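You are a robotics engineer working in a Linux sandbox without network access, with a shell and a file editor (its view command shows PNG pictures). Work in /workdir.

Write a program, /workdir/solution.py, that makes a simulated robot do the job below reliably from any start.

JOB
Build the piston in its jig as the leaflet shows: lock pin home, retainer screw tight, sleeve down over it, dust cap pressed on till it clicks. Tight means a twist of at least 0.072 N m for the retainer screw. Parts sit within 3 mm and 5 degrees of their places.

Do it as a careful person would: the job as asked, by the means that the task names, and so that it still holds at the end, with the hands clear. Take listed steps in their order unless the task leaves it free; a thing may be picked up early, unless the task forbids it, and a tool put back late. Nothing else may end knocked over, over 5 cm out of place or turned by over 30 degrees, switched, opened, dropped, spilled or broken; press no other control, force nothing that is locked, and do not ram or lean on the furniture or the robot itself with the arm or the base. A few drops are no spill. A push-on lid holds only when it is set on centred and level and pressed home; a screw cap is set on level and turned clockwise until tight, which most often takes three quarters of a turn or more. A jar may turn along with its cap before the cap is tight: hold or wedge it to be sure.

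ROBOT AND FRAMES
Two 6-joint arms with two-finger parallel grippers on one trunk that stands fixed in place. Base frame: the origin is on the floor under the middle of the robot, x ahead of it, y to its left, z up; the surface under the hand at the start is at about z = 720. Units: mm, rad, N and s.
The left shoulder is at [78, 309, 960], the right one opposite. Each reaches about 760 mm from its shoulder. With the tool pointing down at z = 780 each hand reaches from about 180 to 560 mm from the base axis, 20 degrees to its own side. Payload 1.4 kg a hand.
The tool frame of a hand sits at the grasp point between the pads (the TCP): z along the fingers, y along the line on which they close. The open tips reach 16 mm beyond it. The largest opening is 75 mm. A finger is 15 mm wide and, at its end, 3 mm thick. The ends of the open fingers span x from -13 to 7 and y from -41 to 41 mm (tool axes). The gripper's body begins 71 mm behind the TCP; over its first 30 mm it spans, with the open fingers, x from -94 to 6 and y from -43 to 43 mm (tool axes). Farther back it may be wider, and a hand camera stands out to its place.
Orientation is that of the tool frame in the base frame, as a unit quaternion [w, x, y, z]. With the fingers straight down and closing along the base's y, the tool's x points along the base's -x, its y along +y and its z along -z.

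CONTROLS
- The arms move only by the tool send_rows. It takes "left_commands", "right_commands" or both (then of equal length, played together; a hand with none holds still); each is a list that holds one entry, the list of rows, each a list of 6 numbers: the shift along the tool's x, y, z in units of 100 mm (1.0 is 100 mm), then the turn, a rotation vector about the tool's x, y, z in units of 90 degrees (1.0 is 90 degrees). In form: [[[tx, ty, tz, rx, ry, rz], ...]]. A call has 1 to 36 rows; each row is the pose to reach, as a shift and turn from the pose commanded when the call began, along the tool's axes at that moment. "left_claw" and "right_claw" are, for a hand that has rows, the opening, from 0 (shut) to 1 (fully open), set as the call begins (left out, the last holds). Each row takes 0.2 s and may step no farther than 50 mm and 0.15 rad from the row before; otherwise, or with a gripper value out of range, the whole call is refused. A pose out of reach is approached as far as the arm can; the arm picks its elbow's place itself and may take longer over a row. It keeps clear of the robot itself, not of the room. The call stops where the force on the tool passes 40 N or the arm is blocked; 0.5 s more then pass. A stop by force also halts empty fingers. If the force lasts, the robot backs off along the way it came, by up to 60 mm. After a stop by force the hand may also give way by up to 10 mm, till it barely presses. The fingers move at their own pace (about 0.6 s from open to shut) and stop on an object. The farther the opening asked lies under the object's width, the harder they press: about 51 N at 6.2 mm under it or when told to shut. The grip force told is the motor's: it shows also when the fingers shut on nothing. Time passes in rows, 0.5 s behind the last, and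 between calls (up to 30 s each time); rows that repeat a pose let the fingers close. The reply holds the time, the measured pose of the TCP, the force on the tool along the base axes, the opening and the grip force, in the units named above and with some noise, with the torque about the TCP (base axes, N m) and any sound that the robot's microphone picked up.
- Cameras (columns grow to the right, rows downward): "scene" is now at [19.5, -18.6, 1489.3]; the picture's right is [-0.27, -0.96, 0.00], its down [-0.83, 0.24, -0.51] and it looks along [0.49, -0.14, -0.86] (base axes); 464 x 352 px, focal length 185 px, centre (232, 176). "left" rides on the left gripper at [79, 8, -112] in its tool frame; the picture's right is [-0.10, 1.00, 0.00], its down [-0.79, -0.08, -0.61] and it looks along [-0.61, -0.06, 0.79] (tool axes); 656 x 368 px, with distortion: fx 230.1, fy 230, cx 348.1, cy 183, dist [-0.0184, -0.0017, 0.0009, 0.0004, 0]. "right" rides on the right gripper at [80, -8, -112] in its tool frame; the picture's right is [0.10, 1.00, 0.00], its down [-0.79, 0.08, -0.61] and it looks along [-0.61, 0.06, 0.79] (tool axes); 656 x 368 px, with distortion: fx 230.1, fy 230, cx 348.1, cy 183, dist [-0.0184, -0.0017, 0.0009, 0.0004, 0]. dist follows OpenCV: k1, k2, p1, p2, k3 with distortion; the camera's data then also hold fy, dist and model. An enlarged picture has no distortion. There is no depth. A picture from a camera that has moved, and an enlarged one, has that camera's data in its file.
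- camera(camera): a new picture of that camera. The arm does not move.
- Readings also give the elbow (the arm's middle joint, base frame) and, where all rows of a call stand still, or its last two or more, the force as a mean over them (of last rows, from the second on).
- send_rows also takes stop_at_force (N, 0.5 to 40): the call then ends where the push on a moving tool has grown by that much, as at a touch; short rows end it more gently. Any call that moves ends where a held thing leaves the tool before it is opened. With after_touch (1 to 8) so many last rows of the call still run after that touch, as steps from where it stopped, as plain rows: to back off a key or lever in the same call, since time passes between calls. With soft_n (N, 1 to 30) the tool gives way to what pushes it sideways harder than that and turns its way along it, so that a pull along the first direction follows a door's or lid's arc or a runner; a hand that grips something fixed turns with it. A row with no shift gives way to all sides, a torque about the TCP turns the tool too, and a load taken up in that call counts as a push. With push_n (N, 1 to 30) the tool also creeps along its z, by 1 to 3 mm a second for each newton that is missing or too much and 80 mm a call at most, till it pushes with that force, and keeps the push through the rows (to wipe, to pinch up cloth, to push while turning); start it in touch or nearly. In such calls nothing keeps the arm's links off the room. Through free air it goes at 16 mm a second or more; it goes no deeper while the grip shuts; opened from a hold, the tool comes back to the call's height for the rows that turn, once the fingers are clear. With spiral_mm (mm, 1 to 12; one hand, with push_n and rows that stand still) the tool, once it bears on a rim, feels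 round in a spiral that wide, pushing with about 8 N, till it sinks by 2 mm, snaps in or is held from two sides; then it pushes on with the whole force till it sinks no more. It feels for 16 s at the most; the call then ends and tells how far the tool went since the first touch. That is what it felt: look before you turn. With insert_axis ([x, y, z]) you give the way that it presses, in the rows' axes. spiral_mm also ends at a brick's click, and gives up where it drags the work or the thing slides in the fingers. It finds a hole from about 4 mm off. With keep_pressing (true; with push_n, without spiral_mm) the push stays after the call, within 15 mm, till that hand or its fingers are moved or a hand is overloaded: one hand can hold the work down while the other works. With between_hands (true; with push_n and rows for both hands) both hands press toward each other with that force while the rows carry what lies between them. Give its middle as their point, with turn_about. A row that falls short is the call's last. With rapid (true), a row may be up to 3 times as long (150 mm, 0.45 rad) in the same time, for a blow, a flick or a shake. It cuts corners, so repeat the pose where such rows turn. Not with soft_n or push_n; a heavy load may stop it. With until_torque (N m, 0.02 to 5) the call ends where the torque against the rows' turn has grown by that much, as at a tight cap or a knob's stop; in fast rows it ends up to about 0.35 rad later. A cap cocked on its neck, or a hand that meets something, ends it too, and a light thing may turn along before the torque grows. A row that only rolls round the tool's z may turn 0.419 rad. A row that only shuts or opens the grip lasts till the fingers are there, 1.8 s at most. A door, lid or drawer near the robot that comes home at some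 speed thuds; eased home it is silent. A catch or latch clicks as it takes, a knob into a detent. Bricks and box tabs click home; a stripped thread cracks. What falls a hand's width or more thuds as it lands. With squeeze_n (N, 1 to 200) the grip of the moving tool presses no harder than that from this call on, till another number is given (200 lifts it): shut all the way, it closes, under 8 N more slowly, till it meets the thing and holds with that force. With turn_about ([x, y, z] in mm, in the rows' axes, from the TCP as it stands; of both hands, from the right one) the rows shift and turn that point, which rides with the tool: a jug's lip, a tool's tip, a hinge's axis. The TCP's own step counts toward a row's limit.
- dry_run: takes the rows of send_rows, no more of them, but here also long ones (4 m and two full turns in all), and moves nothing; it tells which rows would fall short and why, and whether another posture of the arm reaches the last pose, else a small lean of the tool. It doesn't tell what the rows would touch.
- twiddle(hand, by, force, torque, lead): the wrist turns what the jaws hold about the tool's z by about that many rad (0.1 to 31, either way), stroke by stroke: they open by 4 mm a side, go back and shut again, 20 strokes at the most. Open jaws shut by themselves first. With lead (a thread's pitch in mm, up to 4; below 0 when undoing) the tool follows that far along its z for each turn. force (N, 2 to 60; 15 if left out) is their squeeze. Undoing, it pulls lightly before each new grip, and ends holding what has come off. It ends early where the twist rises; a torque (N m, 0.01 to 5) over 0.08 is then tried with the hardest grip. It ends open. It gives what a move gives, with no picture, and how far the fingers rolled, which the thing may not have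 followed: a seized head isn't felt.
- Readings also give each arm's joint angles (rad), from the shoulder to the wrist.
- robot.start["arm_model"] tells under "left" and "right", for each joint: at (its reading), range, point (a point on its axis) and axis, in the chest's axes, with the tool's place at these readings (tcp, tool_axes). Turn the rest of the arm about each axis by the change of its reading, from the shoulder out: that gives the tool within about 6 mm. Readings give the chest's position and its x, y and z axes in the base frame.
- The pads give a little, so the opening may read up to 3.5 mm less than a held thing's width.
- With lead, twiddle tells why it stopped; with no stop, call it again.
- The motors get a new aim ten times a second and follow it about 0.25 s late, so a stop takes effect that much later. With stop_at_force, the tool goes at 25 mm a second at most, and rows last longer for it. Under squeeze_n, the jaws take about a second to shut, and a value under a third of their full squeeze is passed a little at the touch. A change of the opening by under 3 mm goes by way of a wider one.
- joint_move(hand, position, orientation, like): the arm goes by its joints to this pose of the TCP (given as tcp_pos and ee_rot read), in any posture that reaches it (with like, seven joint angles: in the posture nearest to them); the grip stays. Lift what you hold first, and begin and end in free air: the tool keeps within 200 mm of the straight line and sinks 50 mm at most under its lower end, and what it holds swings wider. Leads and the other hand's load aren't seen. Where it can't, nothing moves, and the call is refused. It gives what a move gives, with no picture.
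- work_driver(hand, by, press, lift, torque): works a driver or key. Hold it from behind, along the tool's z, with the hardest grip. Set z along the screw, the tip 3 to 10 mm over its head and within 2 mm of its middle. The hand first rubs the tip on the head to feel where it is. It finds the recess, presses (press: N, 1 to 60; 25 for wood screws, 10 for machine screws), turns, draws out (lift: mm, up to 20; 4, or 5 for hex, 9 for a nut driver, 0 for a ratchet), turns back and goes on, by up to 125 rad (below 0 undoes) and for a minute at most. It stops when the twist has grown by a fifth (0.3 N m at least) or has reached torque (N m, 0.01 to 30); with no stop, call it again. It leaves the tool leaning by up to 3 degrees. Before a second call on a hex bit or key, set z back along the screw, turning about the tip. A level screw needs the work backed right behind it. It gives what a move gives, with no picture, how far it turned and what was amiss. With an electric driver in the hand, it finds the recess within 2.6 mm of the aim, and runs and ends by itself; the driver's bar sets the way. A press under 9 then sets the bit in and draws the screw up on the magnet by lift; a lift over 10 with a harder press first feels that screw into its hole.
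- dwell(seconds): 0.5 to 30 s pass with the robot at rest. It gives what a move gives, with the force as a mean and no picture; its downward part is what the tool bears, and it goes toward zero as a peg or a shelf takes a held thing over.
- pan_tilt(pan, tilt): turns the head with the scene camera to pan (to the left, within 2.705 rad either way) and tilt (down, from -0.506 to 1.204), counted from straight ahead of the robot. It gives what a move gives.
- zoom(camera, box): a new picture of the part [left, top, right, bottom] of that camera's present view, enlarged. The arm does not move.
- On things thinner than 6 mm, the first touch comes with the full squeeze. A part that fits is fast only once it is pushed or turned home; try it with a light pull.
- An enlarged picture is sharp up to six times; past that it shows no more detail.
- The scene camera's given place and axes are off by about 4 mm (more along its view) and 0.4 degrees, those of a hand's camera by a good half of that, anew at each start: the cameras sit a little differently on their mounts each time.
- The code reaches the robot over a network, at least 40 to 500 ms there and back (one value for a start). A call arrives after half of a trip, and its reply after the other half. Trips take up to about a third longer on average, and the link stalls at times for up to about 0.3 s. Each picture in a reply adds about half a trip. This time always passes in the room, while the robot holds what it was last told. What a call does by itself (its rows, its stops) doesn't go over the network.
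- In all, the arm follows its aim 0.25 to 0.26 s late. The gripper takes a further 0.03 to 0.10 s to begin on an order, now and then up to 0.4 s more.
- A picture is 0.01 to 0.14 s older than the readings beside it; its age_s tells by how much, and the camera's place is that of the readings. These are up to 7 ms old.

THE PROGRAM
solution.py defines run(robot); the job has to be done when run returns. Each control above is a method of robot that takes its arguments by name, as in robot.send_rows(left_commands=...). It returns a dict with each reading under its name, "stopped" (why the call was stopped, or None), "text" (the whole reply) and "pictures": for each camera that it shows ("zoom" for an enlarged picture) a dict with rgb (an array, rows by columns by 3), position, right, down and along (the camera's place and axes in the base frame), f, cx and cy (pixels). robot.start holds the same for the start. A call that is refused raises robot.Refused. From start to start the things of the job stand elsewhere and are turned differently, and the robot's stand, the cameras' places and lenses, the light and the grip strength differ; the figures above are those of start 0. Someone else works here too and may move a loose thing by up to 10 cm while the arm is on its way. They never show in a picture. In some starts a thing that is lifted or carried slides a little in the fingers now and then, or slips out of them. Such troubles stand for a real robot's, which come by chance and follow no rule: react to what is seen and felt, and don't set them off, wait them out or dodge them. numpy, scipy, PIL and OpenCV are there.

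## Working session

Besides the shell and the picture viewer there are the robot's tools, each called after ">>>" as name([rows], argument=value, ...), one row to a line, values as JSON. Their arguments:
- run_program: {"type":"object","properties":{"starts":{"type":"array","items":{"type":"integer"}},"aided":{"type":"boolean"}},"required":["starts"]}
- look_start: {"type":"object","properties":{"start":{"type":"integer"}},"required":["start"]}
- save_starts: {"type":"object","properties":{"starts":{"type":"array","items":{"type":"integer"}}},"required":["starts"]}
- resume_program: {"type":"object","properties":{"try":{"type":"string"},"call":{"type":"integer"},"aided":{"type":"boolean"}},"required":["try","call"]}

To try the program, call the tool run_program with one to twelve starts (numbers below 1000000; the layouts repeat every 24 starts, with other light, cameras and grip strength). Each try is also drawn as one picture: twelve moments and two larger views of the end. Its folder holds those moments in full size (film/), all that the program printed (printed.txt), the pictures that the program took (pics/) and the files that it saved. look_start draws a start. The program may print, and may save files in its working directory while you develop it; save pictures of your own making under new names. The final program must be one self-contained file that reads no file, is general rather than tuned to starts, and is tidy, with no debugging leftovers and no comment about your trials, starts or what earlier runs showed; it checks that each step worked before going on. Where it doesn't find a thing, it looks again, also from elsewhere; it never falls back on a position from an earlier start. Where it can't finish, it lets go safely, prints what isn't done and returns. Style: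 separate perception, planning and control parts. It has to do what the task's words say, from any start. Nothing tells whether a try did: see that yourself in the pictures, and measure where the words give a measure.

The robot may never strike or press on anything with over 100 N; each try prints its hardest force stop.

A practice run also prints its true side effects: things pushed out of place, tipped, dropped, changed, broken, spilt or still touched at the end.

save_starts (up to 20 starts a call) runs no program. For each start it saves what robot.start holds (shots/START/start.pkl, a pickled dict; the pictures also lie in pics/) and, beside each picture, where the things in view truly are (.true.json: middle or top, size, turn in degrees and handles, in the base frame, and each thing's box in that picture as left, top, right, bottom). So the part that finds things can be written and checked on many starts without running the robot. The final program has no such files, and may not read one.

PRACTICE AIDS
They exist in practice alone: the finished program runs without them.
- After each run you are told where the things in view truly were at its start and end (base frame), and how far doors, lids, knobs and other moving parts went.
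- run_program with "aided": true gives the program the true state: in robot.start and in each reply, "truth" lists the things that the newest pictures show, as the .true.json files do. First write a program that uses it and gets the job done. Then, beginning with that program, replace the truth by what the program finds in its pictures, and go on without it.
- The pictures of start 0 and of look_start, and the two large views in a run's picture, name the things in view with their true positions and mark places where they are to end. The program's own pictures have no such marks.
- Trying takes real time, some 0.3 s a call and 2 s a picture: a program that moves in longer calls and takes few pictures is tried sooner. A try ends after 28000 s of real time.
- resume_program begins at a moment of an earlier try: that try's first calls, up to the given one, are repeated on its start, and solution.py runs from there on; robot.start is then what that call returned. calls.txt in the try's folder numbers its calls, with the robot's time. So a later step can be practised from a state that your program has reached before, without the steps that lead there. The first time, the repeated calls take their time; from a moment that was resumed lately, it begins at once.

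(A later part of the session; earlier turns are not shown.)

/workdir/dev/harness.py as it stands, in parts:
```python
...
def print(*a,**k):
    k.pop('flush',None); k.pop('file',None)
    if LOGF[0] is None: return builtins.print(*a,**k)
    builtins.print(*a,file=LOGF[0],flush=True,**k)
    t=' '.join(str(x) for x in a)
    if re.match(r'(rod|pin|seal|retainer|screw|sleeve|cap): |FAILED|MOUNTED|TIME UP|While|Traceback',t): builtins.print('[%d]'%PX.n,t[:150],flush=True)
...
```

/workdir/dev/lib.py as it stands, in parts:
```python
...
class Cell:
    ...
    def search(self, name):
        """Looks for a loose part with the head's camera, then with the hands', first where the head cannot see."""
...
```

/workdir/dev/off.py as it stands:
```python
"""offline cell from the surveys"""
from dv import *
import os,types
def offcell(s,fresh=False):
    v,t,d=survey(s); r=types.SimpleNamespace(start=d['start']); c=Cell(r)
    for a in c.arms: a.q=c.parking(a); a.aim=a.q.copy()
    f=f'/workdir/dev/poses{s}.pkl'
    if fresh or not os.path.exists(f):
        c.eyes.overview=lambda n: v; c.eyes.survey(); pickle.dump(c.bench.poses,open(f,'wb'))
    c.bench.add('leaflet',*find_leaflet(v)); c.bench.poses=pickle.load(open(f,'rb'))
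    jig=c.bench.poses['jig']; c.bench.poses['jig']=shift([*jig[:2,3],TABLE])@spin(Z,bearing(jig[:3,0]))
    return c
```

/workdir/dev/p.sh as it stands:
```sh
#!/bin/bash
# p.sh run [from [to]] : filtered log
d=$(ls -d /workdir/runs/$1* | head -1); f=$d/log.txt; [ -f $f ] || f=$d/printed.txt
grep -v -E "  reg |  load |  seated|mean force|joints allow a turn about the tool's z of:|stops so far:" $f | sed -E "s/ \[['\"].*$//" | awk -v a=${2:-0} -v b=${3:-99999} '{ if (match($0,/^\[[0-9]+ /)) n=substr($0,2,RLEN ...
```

View /tmp/a.png

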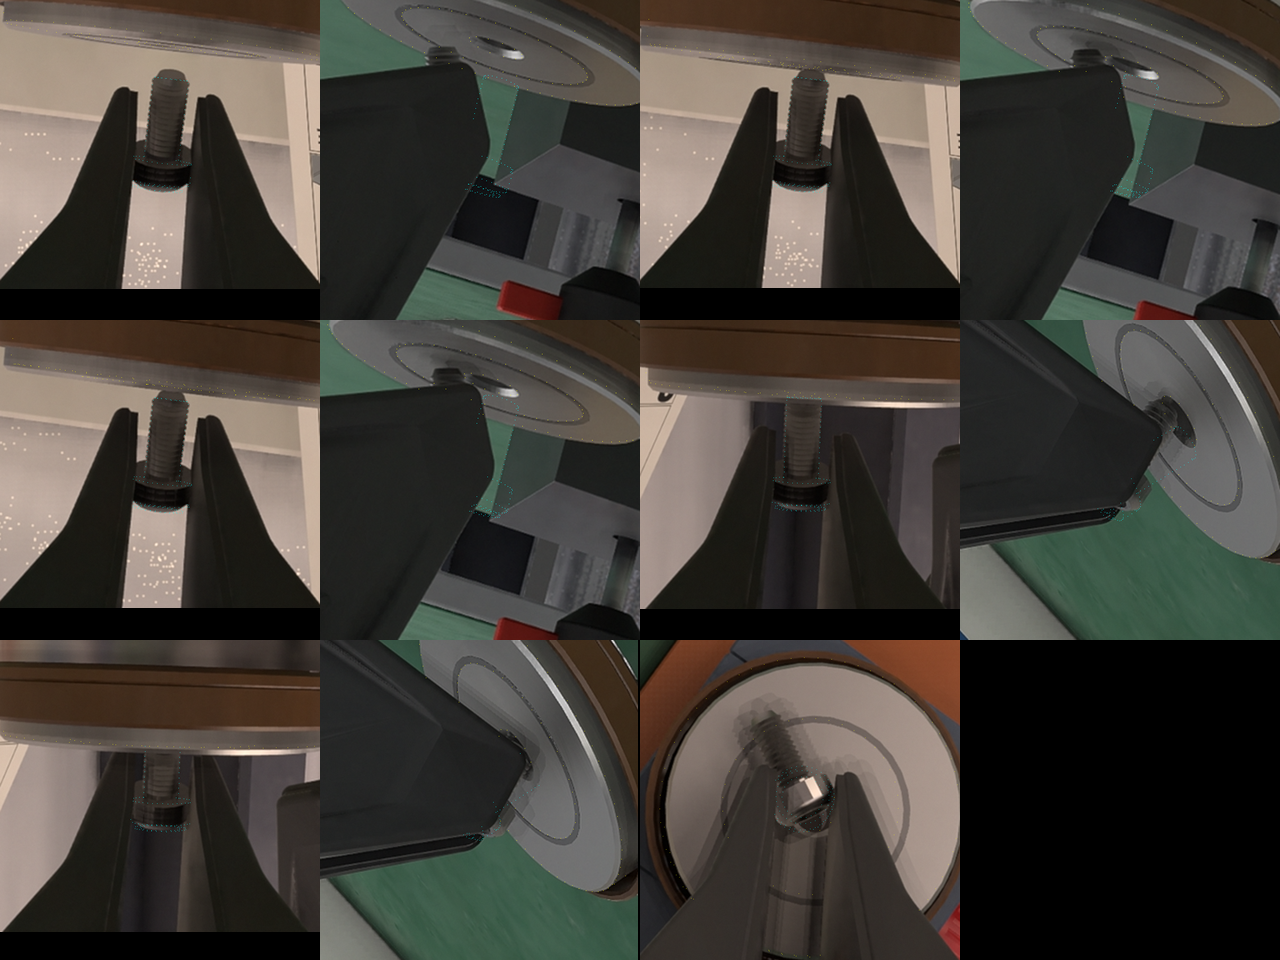

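```bash
cd /workdir; cat runs/03[01]_*/log.txt | python3 -c "
import sys,re,collections,numpy as np
d=collections.defaultdict(list)
for l in sys.stdin:
    m=re.search(r'(examine|refine) (\w+) .*dz (-?[\d.]+)',l)
    if m and 'fallen' not in l: d[m[2],m[1]].append(float(m[3]))
for k in sorted(d): print(k,'mean %.1f sd %.1f'%(np.mean(d[k]),np.std(d[k])),np.array(d[k]).round(1).tolist())
"; cat src/24_arm_model.py; cat dev/t37.py | head -30
```

```text
('cap', 'examine') mean 0.1 sd 1.8 [2.9, -0.2, 0.1, -2.7, 0.6]
('cap', 'refine') mean -0.7 sd 1.2 [-3.0, 0.0, -0.3, -0.4, 0.1]
('pin', 'examine') mean 0.3 sd 1.4 [-1.5, 2.5, 1.2, -0.1, 0.9, -1.9, -0.9, 3.2, -0.5, 0.1, 1.0, 2.2, 1.1, -0.5, -1.0, -0.9]
('pin', 'refine') mean 0.1 sd 0.5 [-0.4, 0.7, 0.7, 0.2, 0.6, -0.4, -0.9, 0.2, 0.0, 0.5, -0.2, -0.3, 0.7]
('retainer', 'examine') mean 0.7 sd 0.5 [0.2, 1.6, 1.1, 0.7, 0.6, 0.3, 0.2]
('retainer', 'refine') mean -0.1 sd 0.4 [0.2, -0.9, -0.2, 0.3, 0.1, -0.4, 0.3]
('rod', 'examine') mean 0.1 sd 1.9 [-0.2, 0.2, -3.8, -1.0, 1.5, 2.2, 2.0, 1.1, -2.6, 1.2]
('rod', 'refine') mean -0.1 sd 0.6 [-0.3, 0.5, -0.0, 0.1, -1.1, 0.5, 0.1, 0.2, -1.2]
('screw', 'examine') mean 0.0 sd 2.4 [-0.2, 5.1, -3.1, -4.2, 0.2, 1.4, -2.8, 0.6, 0.7, 2.0, -1.3, 1.8, 0.4]
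('screw', 'refine') mean -0.1 sd 0.7 [-0.1, 0.2, -0.3, 1.6, -1.0, 0.2, -0.6, -0.1, -0.6, -0.2, -0.7, 0.5]
('seal', 'examine') mean -1.1 sd 0.5 [-1.3, -1.9, -1.4, -1.3, -0.2, -0.8]
('seal', 'refine') mean 0.3 sd 0.2 [0.4, 0.5, 0.2, -0.0, -0.0, 0.6]
('sleeve', 'examine') mean -0.7 sd 1.2 [-1.0, -2.7, 0.5, -1.4, 0.7, -0.3]
('sleeve', 'refine') mean -0.2 sd 0.5 [0.0, -0.4, 0.5, -1.0, -0.5, 0.3]
NO_BALLS = np.zeros((0, 4))


def hand_balls(opening):
    """Balls (x, y, z, radius) that cover a hand, in the tool's frame; the fingertips are covered closely."""
    balls = [[x, y, -88, 26] for x in (-76, -44, -12) for y in (-26, 26)]
    balls += [[-44, 0, z, 36] for z in (-115, -145)] + [[86, 0, -120, 26], [48, 0, -124, 16], [18, 0, -128, 16]]
    for side in (-1, 1):
        finger = [[x, 1.3, 14.7, 1.3] for x in (5.3, -0.5, -5.5)] + [[x, 1.9, 9, 1.9] for x in (4.7, -3, -10.5)]
        finger += [[x, 2.6, 2, 2.6] for x in (4, -6, -15)] + [[x, 3.5, -7, 3.5] for x in (3, -9, -21)]
        finger += [[x, 5.5, -18, 5.5] for x in (1, -14, -28)] + [[x, 8, -33, 8] for x in (-1, -19, -37)]
        finger += [[x, 14, -55, 14] for x in (-6, -29, -52)] + [[-73, 14, -60, 13]] + [[-87, y, -59, 9.5] for y in (7, 21)]
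        finger += [[z - 13.5, 4, z, 4] for z in (-24, -35, -46)]
        balls += [[x, side * (opening / 2 + y), z, r] for x, y, z, r in finger]
    return np.array(balls, float)


class ArmModel:
    """Where an arm truly is for given readings. Its errors are learned from the hand's pictures of the jig."""

    SLACK = np.array([0.15, 0.08, 0, 0, 0.09, 0.09]) * DEG
    SAG = np.array([0, 0, 0, 1, 1, 1]) * 5.8e-3 * DEG
    SPREAD = np.r_[np.array([1, 1, 1.2, 2.5, 2.5, 2.5]) * DEG, [15] * 3, [DEG] * 3, [2] * 3, [0.5 * DEG] * 3]
    SCATTER = np.array([0.06, 0.06, 0.06, 0.1, 0.1, 0.1]) * DEG
    WEIGHT_AT = np.array([-35.0, 0, -110])

    def __init__(self, kinematics, mount):
        self.kinematics, self.mount = kinematics, mount
        self.errors = np.zeros(18)
        self.trim = np.zeros(6)
        self.sights = []

    def chain(self, q, errors=None):
        """The true pose of the tool, and each joint's axis and a point on it."""
        errors = self.errors + np.r_[self.trim, np.zeros(12)] if errors is None else errors
        T, axes, points = self.kinematics.chain(q)
        lever = np.sum(axes * np.cross(Z, place(T, self.WEIGHT_AT)[..., None, :] - points), -1)
        T, axes, points = self.kinematics.chain(q + errors[:6] + self.SAG * lever)
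        base = shift(400 * X + 800 * Z) @ twist(errors[6:12]) @ shift(-400 * X - 800 * Z)
        return base @ T @ twist(errors[12:]), axes, place(base, points)

    def tool(self, q):
        return self.chain(q)[0]

    def solve(self, T, rounds=3):
        """The posture that truly brings the tool to a pose, or to each of a stack of poses; NaN if out of reach."""
        q = self.kinematics.solve(T)
        guess = np.where(np.isnan(q), [0, 1, -1, -0.5, 0, 0], q)
        for _ in range(rounds):
            q = self.kinematics.solve(T @ inv(self.tool(guess)) @ self.kinematics.pose(guess))
            guess = np.where(np.isnan(q), guess, q)
        return q

    def balls(self, q, opening, extra=NO_BALLS):
        """Centres and radii of the balls that cover the arm, its hand and what that holds."""
        T, axes, points = self.chain(q)
        shoulder, elbow, wrist, neck = (points[..., i, :] for i in (1, 2, 3, 4))
        bend = elbow + 60 * unit(np.cross(wrist - elbow, axes[..., 2, :]))
        arm = [(shoulder + t * (elbow - shoulder), 58) for t in (0.3, 0.65, 1)]
        arm += [(bend + t * (wrist - bend), r) for t, r in ((0.15, 60), (0.4, 45), (0.6, 42), (0.8, 42), (1, 45))]
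        arm += [(neck, 45), (neck + 55 * axes[..., 4, :], 48)]
        hand = np.vstack([hand_balls(opening), extra])
        centres = np.concatenate([np.stack([c for c, _ in arm], -2), place(T, hand[:, :3])], -2)
        return centres, np.r_[[r for _, r in arm], hand[:, 3]]

    def motion(self, q, point):
        """Shift of a point of the room that rides with the tool, and the tool's turn, for a turn of each joint."""
        return self.kinematics.jacobian(q, place(inv(self.tool(q)), point))

    def doubt(self, q, point, scale=1.0):
        """Covariance of that shift and turn, as the joints' play leaves it."""
        J = self.motion(q, point) * self.SCATTER
        return (J @ J.T + np.diag([0.15] * 3 + [0.0003] * 3) ** 2) * scale ** 2

    def learn(self, q, camera, jig, information):
        """Takes in a camera pose that was measured on the jig, with the information on the jig's apparent pose."""
        covariance = np.linalg.inv(information + 1e-4 * np.eye(6)) + self.doubt(q, jig[:3, 3])
        self.sights.append((q, inv(camera) @ jig, np.linalg.cholesky(np.linalg.inv(covariance)).T))
        postures, seen, roots = (np.array(column) for column in zip(*self.sights))

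        def misses(errors):
            off = untwist(inv(jig) @ self.chain(postures, errors)[0] @ self.mount @ seen)
            return (roots @ off[..., None])[..., 0]

        weights = np.ones((len(postures), 1))
        for _ in range(5):
            miss = misses(self.errors)
            J = np.array([((misses(self.errors + 1e-3 * step) - miss) * weights).ravel() for step in np.diag(self.SPREAD)]).T * 1e3
            pull = J.T @ (miss * weights).ravel() + self.errors / self.SPREAD
            self.errors = self.errors - self.SPREAD * np.linalg.solve(J.T @ J + np.eye(18), pull)
            weights = (1 + (misses(self.errors) ** 2).mean(1, keepdims=True) / 6) ** -0.5
        self.trim = np.zeros(6)
        return np.sqrt((misses(self.errors) ** 2).mean(1))

    def set_true(self, q, T):
        """Trims the joints' errors so that this posture gives that pose of the tool."""
        for _ in range(2):
            A = self.tool(q)
            miss = np.r_[T[:3, 3] - A[:3, 3], rotation_vector(T[:3, :3] @ A[:3, :3].T)]
            weights = np.repeat([10, 500], 3)
            J = self.kinematics.jacobian(q) * weights[:, None]
            self.trim = self.trim + np.linalg.solve(J.T @ J + 1e4 * np.eye(6), J.T @ (miss * weights))
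import sys,re,glob,numpy as np
for d in sorted(sum([glob.glob('/workdir/runs/%s*'%a) for a in sys.argv[1:]],[])):
    import os
    f=d+'/log.txt' if os.path.exists(d+'/log.txt') else d+'/printed.txt'
    out=[];cur=None
    for l in open(f):
        m=re.search(r'\] refine (\w+)',l)
        if m: cur=[m.group(1),[]]; continue
        if cur:
            m=re.search(r'(line \w|advance .*) off \[(.*?)\]',l)
            if m: cur[1].append((l.split()[2][0],np.array(m.group(2).split(),float)))
            if re.search(r'jaws \w 0 ',l) or re.match(r'\w+: ',l):
                k,v=cur[1][-1]; v=v+[0,0,1]*(np.array(k=='l'))
                out.append('%s:%d %s'%(cur[0][:3],len(cur[1]),v.round(1).tolist())); cur=None
    print(d[-7:],' '.join(out))
```

```bash
cd /workdir; cat runs/03[01]_*/lag.txt | python3 -c "
import sys,numpy as np
np.set_printoptions(precision=2,suppress=True,linewidth=200)
V=np.array([l.split()[2:] for l in sys.stdin],float).reshape(-1,6,6)
s=np.degrees(V[:,1]-V[:,0]); d=np.degrees(V[:,4]); lag=np.degrees(V[:,3])
print(len(V))
for n,a in (('strain',s),('droop',d),('lag',lag)): print(n); print(np.percentile(a,[0,0.5,2,50,98,99.5,100],axis=0))
print(np.sort(abs(s).max(1))[-30:])
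"; cat dev/t9.py | head -40; cat dev/e4.py
```

```text
3430
strain
[[ -1.97  -2.63  -2.93 -19.08 -10.93  -1.69]
 [ -0.67  -2.13  -1.86  -2.08  -3.77  -1.35]
 [ -0.51  -1.94  -1.54  -1.63  -1.21  -1.09]
 [  0.03   0.94   0.08  -0.13   0.06   0.54]
 [  0.54   2.02   1.18   1.26   1.19   1.63]
 [  0.67   2.87   1.64   3.03   1.43   1.77]
 [  1.45   4.72   2.47   9.22   2.1    1.99]]
droop
[[ -1.38  -1.06  -1.84 -17.22  -9.43  -0.71]
 [ -0.3   -0.86  -1.47  -1.55  -3.38  -0.46]
 [ -0.15  -0.65  -1.21  -0.7   -0.32  -0.33]
 [  0.    -0.07  -0.25  -0.11  -0.01  -0.  ]
 [  0.17   0.47   0.62   0.49   0.44   0.48]
 [  0.24   0.87   0.92   1.33   0.87   0.6 ]
 [  0.85   2.04   1.42   7.26   0.93   0.7 ]]
lag
[[-0.95 -2.44 -2.25 -7.84 -2.39 -2.04]
 [-0.54 -1.05 -1.31 -1.6  -1.13 -1.07]
 [-0.29 -0.71 -0.97 -0.86 -0.63 -0.88]
 [ 0.01  0.    0.01  0.03  0.   -0.  ]
 [ 0.28  0.73  0.96  0.85  0.64  0.88]
 [ 0.47  0.99  1.5   1.28  1.29  1.08]
 [ 1.43  1.62  2.81 16.57  9.24  1.44]]
[ 2.88  2.93  2.97  3.01  3.01  3.13  3.3   3.39  3.61  3.75  4.07  4.34  4.4   4.62  4.69  4.71  4.91  4.96  5.32  6.35  7.26  7.28  8.21  8.78  9.22  9.95 12.58 14.8  17.11 19.08]
from off import *
import sys
def desc(arm,T):
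    q=arm.kinematics.solve(T); return 'tilt %d/slope %d slack %.2f'%(np.arccos(-T[2,2])/DEG*np.sign(-T[2,0]),abs(np.arcsin(T[2,1]))/DEG,arm.kinematics.slack(q))
def plan(c,quiet=False):
    g=c.grasps; b=c.bench; ok=True
    for n,p in PARTS.items():
        for k in range(4):
            t0=time.time()
            try: m=g.choose(p)
            except Trouble as e: print('  ',n,e,b.middle(n).round(),b.poses[n][:3,2],b.poses[n][:3,0]); ok=False; break
            if not quiet or not m.seats or m.cost>9: print('  %-8s %s h%d %s cost %.1f open %d'%(m.part.name,m.arm.side[0],m.part.holds.index(m.hold),'seat' if m.seats else 'LAY ',m.cost,m.opening-m.hold.width),'skew %d'%(m.skew/DEG),'| pick',desc(m.arm,m.tool_on(b.poses[m.part.name])),'| put',desc(m.arm,m.goal@m.grasp),'%.1fs'%(time.time()-t0))
            if m.seats: break
            b.poses[m.part.name]=m.goal
        else: ok=False; print('  ',n,'LOOPS')
        b.poses[n]=b.seat(p)
        if p.push:
            b.poses[n]=p.before(b.seat(p),p.short)
            try: m=g.choose_push(p,b.seat(p))
            except Trouble as e: print('  ',e); ok=False
            b.poses[n]=b.seat(p)
        if n=='screw' and not quiet:
            arm,P=g.choose_stroke(b.seat(p),c.arms,14); S=g.choose_stroke(b.seat(p),[arm],5)[1]; print('  strokes',arm.side,len(P),desc(arm,P[0]),len(S),desc(arm,S[0]))
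        b.mount(p)
    return ok
if __name__=='__main__':
  for s in map(int,sys.argv[1:]):
    print('start',s); plan(offcell(s))
START=int(os.getcwd().split('start')[-1]) if 'start' in os.getcwd() else -1
# part: (angle from upright or None, where)
DROPS={1:{'seal':(140,'way'),'screw':(None,'way'),'cap':(150,'way')},
       10:{'rod':(None,'board'),'retainer':(140,'way'),'sleeve':(70,'way')},
       4:{'pin':(None,'board'),'retainer':(10,'board'),'sleeve':(165,'way')},
       2:{'seal':(10,'board'),'screw':(None,'plate'),'cap':(10,'plate')}}
def test_drop(job,move,angle,where):
    cell=job.cell; arm=move.arm; b=job.bench; part=move.part; kind=KINDS[part.name]; rng=np.random.default_rng(START+len(part.name))
    a=place(job.handling.origin,kind.middle); j=b.poses['jig'][:3,3]; best=None
    for k in range(60):
        if where=='way': spot=a+(j-a)*rng.uniform(.15,.55)+rng.normal(0,15+k,3)
        elif where=='board': spot=place(b.poses['board'],[rng.uniform(-90,90),rng.choice([-1,1])*(45+0.2*min(kind.radius,40)),0])
        else: spot=place(b.poses['jig'],[rng.uniform(-55,20),np.sign(a[1]-j[1])*(65+(0.2*kind.radius if kind.radius>15 else -12)),0])
        spot[2]=TABLE+kind.radius+45+k*1.5
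        n=1500; R=Rotation.random(n,random_state=k).as_matrix() if angle is not None else rotation(np.outer(rng.uniform(-3,3,n),Z)+rng.normal(0,.2,(n,3)))@(arm.tool@arm.grip)[:3,:3]
        P=frame(R,spot)@shift(-kind.middle); q=arm.model.solve(P@inv(arm.grip),1)
        err=abs(np.arccos(P[:,2,2])/DEG-angle) if angle is not None else np.zeros(n)
        ok=(arm.kinematics.slack(q)>.15)&(err<12+k/2)
        if ok.any():
            q=q[ok]; good=cell.planner.clearance(arm,q)>18
            if good.any(): q=q[good]; best=q[norm((q-arm.posture)*LEVERS,axis=1).argmin()]; break
    if best is None: log('no drop pose'); return
    cell.go(arm,best,150); T=arm.tool@arm.grip
    log('TEST DROP',part.name,place(T,kind.middle),'axis',T[:3,2])
    job.eyes.last_seen[part.name]=np.r_[place(T,kind.middle)[:2],TABLE]; arm.load=None; arm.set_jaws(OPEN)
    raise Trouble('test drop')
def dev_run(robot,ck=None,only=None,drops={}):
    LOGF[0]=open('log.txt','w'); px=proxy(robot); job=Job(px); drops=dict(drops)
    if ck:
        c=restore(ck); job.cell=c; job.bench=c.bench; job.eyes=c.eyes; job.handling=Handling(c)
    instrument(); t0=time.time()
    f0=Handling.fetch
    def fetch(h,part):
        m=f0(h,part)
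        if part.name in drops: test_drop(job,m,*drops.pop(part.name))
        return m
    Handling.fetch=fetch
    wrap_method(Eyes,'examine',lambda r,e,arm,name,**k: k and log('   truth',[(t['name'],t.get('middle'),t.get('turn')) for t in PX.truth.values() if name in t['name']]))
    try:
        if not ck: job.cell.wake(); save('woken',job.cell)
        failed=False
        for part in PARTS.values():
            if part.name in job.bench.mounted or only and part.name not in only: continue
            if failed:
                if part.name not in drops: continue
                for k in range(4):
                    try:
                        if k: job.recover(part)
                        m=job.handling.fetch(part); log('FETCHED',part.name); job.handling.lay_down(m,job.handling.origin); break
                    except job.troubles as t: print(part.name,t)
                continue
            try: job.mount(part)
            except job.troubles as t:
                print('FAILED',part.name,t); failed=True; job.withdraw(); continue
            save(part.name,job.cell); print('== real %.0f'%(time.time()-t0))
        job.withdraw()
    except TimeUp: print('TIME UP')
    except Exception: traceback.print_exc(file=__import__('sys').stdout)
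    print('MOUNTED',job.bench.mounted,'t %.0f'%PX.clock)
def run(robot):
    dev_run(robot,drops=DROPS.get(START,{}))
```

```bash
cd /workdir; for f in runs/03[01]_*/lag.txt; do python3 - $f <<'EOF'
import sys,numpy as np
np.set_printoptions(precision=1,suppress=True,linewidth=200)
L=[l.split() for l in open(sys.argv[1])]
for i,l in enumerate(L):
    v=np.array(l[2:],float).reshape(6,6); s=np.degrees(v[1]-v[0])
    if abs(s).max()>3.7 and '55' not in sys.argv[1]: print(sys.argv[1][5:16],i,len(L),l[0],l[1],np.degrees(v[0]).round(),s)
EOF
done; W=170 X="lean|line_up" dev/p.sh 031_start57 95 330 | grep -v "line [lr]" | head -70
```

```text
030_start31 66 301 left follow [ -64.   69.  -16. -104.   45.  -43.] [ 0.   2.9  0.9  3.5 -3.7  0.9]
030_start31 67 301 left follow [ -64.   69.  -16. -104.   45.  -43.] [-0.   2.9  0.1  3.6 -4.1  0.4]
030_start31 68 301 left follow [ -64.   69.  -16. -104.   45.  -43.] [-0.   2.9  0.9  3.8 -4.4  0.4]
030_start31 69 301 left follow [ -64.   69.  -16. -104.   45.  -43.] [-0.   2.9  0.2  3.9 -4.7  0.4]
030_start31 70 301 left follow [ -64.   69.  -16. -104.   45.  -43.] [ 0.   2.9  0.9  4.1 -5.   0.4]
030_start31 75 301 left follow [ -64.   75.  -23. -107.   50.  -47.] [ 1.4  4.2  0.5  3.7 -4.9  1. ]
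030_start31 76 301 left follow [ -63.   75.  -24. -108.   50.  -46.] [ 1.4  4.5  0.9  4.  -4.6  0.9]
030_start31 77 301 left follow [ -63.   75.  -24. -108.   50.  -46.] [ 1.4  4.7  1.4  4.7 -3.8  0.5]
030_start31 78 301 left follow [ -63.   75.  -24. -109.   50.  -47.] [ 1.4  4.7  1.5  5.3 -4.7  0.6]
030_start31 79 301 left follow [ -63.   75.  -24. -108.   50.  -46.] [ 1.4  4.7  1.6  6.4 -4.7  1. ]
030_start31 80 301 left follow [ -63.   75.  -24. -108.   50.  -46.] [ 1.4  4.7  1.7  7.3 -4.7  0.9]
030_start31 81 301 left follow [ -63.   75.  -24. -108.   50.  -46.] [ 1.4  4.7  1.7  8.2 -4.6  0.6]
030_start31 82 301 left follow [ -63.   75.  -24. -108.   50.  -47.] [ 1.4  4.7  1.8  8.8 -3.8  1. ]
030_start31 83 301 left follow [ -63.   75.  -24. -108.   50.  -47.] [ 1.4  4.7  1.9  9.2 -4.9  1. ]
[97 252s] measure rod tip [ 2.6   0.24 69.33] axis [-0.68 -0.04] spin -179.9
[98 256s] advance (1.0,) off [-0.03  0.53  2.88] rot [ 0.07  0.11 -0.  ]
[99 258s] advance (3.0,) off [-1.87 -0.3  -3.66] rot [-0.01  0.84 -0.09]
[105 268s] feed None left -0.5
[110 270s] measure rod tip [ 0.42 -0.1   6.78] axis [-0.15  0.23] spin 180.0
[112 274s] jaws r 57.1 -> 56.9
[117 277s] inspect rod score 0.38 edges 0.51 worst 0.46 col 0.91 [   0.46    0.04    0.12   -0.28    0.08 -179.99] misfit [0.12 0.46 0.19]
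== checkpoint rod call 117 t 277 cpu 60
== real 316
[117 277s] choose pin right hold 1 LAY cost 8.4 spare 17 skew 0 tilt 40 slope 3 | tilt 6 slope 5
[119 289s] jaws r 75.0 -> 74.8
[121 294s] examine pin right  0.44 at [ 628.02 -261.72  729.38] [ 0.05  0.99 -0.12] moved [-1.03 -0.19  0.  ] turn [-3.68  0.29 -2.87] dz -0.5 scores [0.44 0.44]
[124 299s] refine pin score 0.40 seen 1.00 moved [-0.56 -0.24  0.  ] turn [ 0.44 -0.06 -0.33] dz -0.9
[126 303s] advance (-0.3,) off [ 2.48  3.76 -0.76] rot [ 0.64 -0.15  0.87]
[130 312s] advance (-0.3,) off [ 1.06 -1.64  3.4 ] rot [-0.06 -0.45  0.06]
[131 314s] advance (-0.3,) off [ 0.13 -2.33  0.88] rot [-0.08 -0.18  0.  ]
[132 316s] jaws r 0 -> 0.0
[134 320s] jaws r 41.3 -> 41.6
pin: the fingers did not shut on the pin as they should
[142 328s] likely pin [[634.0, -257.0, 741.0]]
[143 334s] jaws r 75.0 -> 74.6
[145 340s] examine pin right {'fallen': True} None at [ 634.27 -256.56  740.84] [-0.13  0.99 -0.02] moved [0. 0. 0.] turn [0. 0. 0.] dz 0.8 scores [0.28 0.24]
[147 348s] likely pin [[440.0, -313.0, 729.0], [635.0, -261.0, 741.0], [445.0, -286.0, 741.0], [413.0, -274.0, 729.0]]
[149 356s] examine pin right {'fallen': True} None at [ 440.14 -313.13  729.47] [ 0.96  0.25 -0.1 ] moved [0. 0. 0.] turn [0. 0. 0.] dz -0.3 scores [0.2  0.14]
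[151 364s] likely pin [[640.0, -262.0, 729.0], [209.0, 207.0, 741.0], [188.0, 162.0, 729.0], [421.0, -270.0, 730.0], [318.0, 150.0, 741.0]]
[153 374s] examine pin right {'fallen': True} 0.51 at [ 640.9  -260.15  732.7 ] [-0.1   0.98 -0.2 ] moved [0.73 1.37 3.42] turn [-1.62 -0.49  4.14] dz 2.0 scores [0.32 0.
[153 374s] choose pin right hold 2 LAY cost 8.4 spare 18 skew 0 tilt 23 slope 19 | tilt 5 slope 0
[155 387s] examine pin right  0.43 at [ 638.51 -259.57  732.7 ] [-0.12  0.99 -0.11] moved [-2.38  0.58  0.  ] turn [5.08 0.9  1.08] dz 0.1 scores [0.43 0.35]
[158 394s] refine pin score 0.47 seen 1.00 moved [ 1.34 -0.11  0.  ] turn [0.18 0.1  0.73] dz 0.2
[160 399s] advance (-0.3,) off [-2.87  0.73  2.47] rot [0.11 0.37 0.17]
[161 401s] advance (-0.3,) off [-2.9   1.58  2.49] rot [0.09 0.32 0.28]
[164 407s] advance (-0.3,) off [-5.77  1.49  1.94] rot [0.16 0.91 0.07]
[165 409s] advance (-0.3,) off [-6.11  1.34  1.98] rot [0.26 1.07 0.07]
[168 414s] advance (-0.3,) off [1.47 0.72 2.36] rot [ 0.31 -0.3  -0.58]
[169 416s] advance (-0.3,) off [1.53 0.73 2.4 ] rot [ 0.37 -0.28 -0.57]
[170 418s] jaws r 0 -> 9.7
   [reply 174] stopped in row 9 (right hand): the held thing left the tool; the commanded pose is now the measured one heard thud False
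pin: the pin slipped out of the fingers
[183 436s] likely pin [[406.0, -141.0, 741.0]]
[184 442s] jaws r 75.0 -> 74.5
[186 447s] examine pin right {'fallen': True} 0.56 at [ 407.79 -142.66  730.14] [-0.99 -0.12 -0.07] moved [  2.09  -2.07 -10.91] turn [-0.74 -1.86  0.74] dz -5.6 scores [
[186 447s] choose pin right hold 0 LAY cost 7.6 spare 18 skew 0 tilt 33 slope 1 | tilt 36 slope 0
[188 458s] examine pin right  0.52 at [ 407.55 -142.73  730.14] [-0.99 -0.12 -0.06] moved [-0.23 -0.07  0.  ] turn [-0.    0.17 -0.17] dz 1.0 scores [0.52 0.38]
[191 463s] refine pin score 0.47 seen 1.00 moved [ 0.24 -1.82  0.  ] turn [-0.12  0.98 -0.01] dz 0.0
[193 467s] advance (-0.3,) off [-0.16  0.58 -0.3 ] rot [-0.54  0.09  0.6 ]
[194 469s] jaws r 0 -> 20.5
[201 486s] jaws r 40.5 -> 40.4
[202 490s] choose pin left hold 0 seat cost 4.4 spare 18 skew 0 tilt 30 slope 0 | tilt 37 slope 10
[205 501s] examine pin left  0.53 at [321.19  -2.06 729.47] [-0.01 -0.99 -0.17] moved [ 1.19 -2.06  0.  ] turn [ 3.55  0.03 -0.55] dz 2.2 scores [0.53 0.53]
[208 507s] refine pin score 0.49 seen 1.00 moved [-0.29 -0.51  0.  ] turn [-0.02  0.03 -0.15] dz 0.5
[210 511s] jaws l 0 -> 20.5
   [reply 211] stopped in row 11 (left hand): the held thing left the tool; the commanded pose is now the measured one heard None False
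pin: the pin slipped out of the fingers
[220 520s] likely pin [[322.0, 1.0, 729.0]]
[221 526s] jaws l 75.0 -> 75.0
[223 533s] examine pin left {'fallen': True} 0.54 at [323.26   1.06 729.47] [-0.01 -0.99 -0.14] moved [ 0.89  0.23 -0.02] turn [-0.15  0.07 -0.95] dz -3.1 scores [0.54 0.
[223 533s] choose pin left hold 0 seat cost 5.1 spare 18 skew 0 tilt 42 slope 0 | tilt 50 slope 0
[225 541s] examine pin left  0.47 at [322.89  -2.15 729.47] [-0.02 -1.   -0.03] moved [-0.37 -3.21  0.  ] turn [-5.91  0.09 -0.63] dz 1.1 scores [0.47 0.48]
[228 548s] refine pin score 0.38 seen 1.00 moved [ 0.01 -0.18  0.  ] turn [ 0.37 -0.01  0.03] dz -0.2
[230 553s] advance (-0.3,) off [ 2.99 -2.96  0.8 ] rot [-0.57 -0.55 -0.46]
[233 560s] advance (-0.3,) off [ 1.24 -0.65  0.32] rot [-0.26 -0.28 -0.1 ]
[234 562s] jaws l 0 -> 20.9
[242 586s] measure pin tip [  0.2   -4.04 -72.76] axis [ 0.81 -1.33] spin -0.2
pin: the pin has turned too far in the fingers
[244 592s] jaws l 32.9 -> 32.7
[251 605s] inspect pin score 0.13 edges 0.28 worst 0.18 col 0.24 [ 6.7  -1.72 -9.18 -0.47 -0.79 -0.27] misfit [inf inf inf]
[259 618s] likely pin [[446.0, -160.0, 741.0]]
[260 624s] jaws r 75.0 -> 74.9
[262 629s] examine pin right {'fallen': True} 0.5 at [ 448.37 -161.31  735.07] [ 1.   -0.    0.09] moved [ 2.68 -1.66 -6.02] turn [ 4.48 -5.25  1.69] dz -3.9 scores [0.43
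[262 629s] choose pin right hold 0 seat cost 4.5 spare 18 skew 0 tilt 41 slope 4 | tilt 36 slope 0
```

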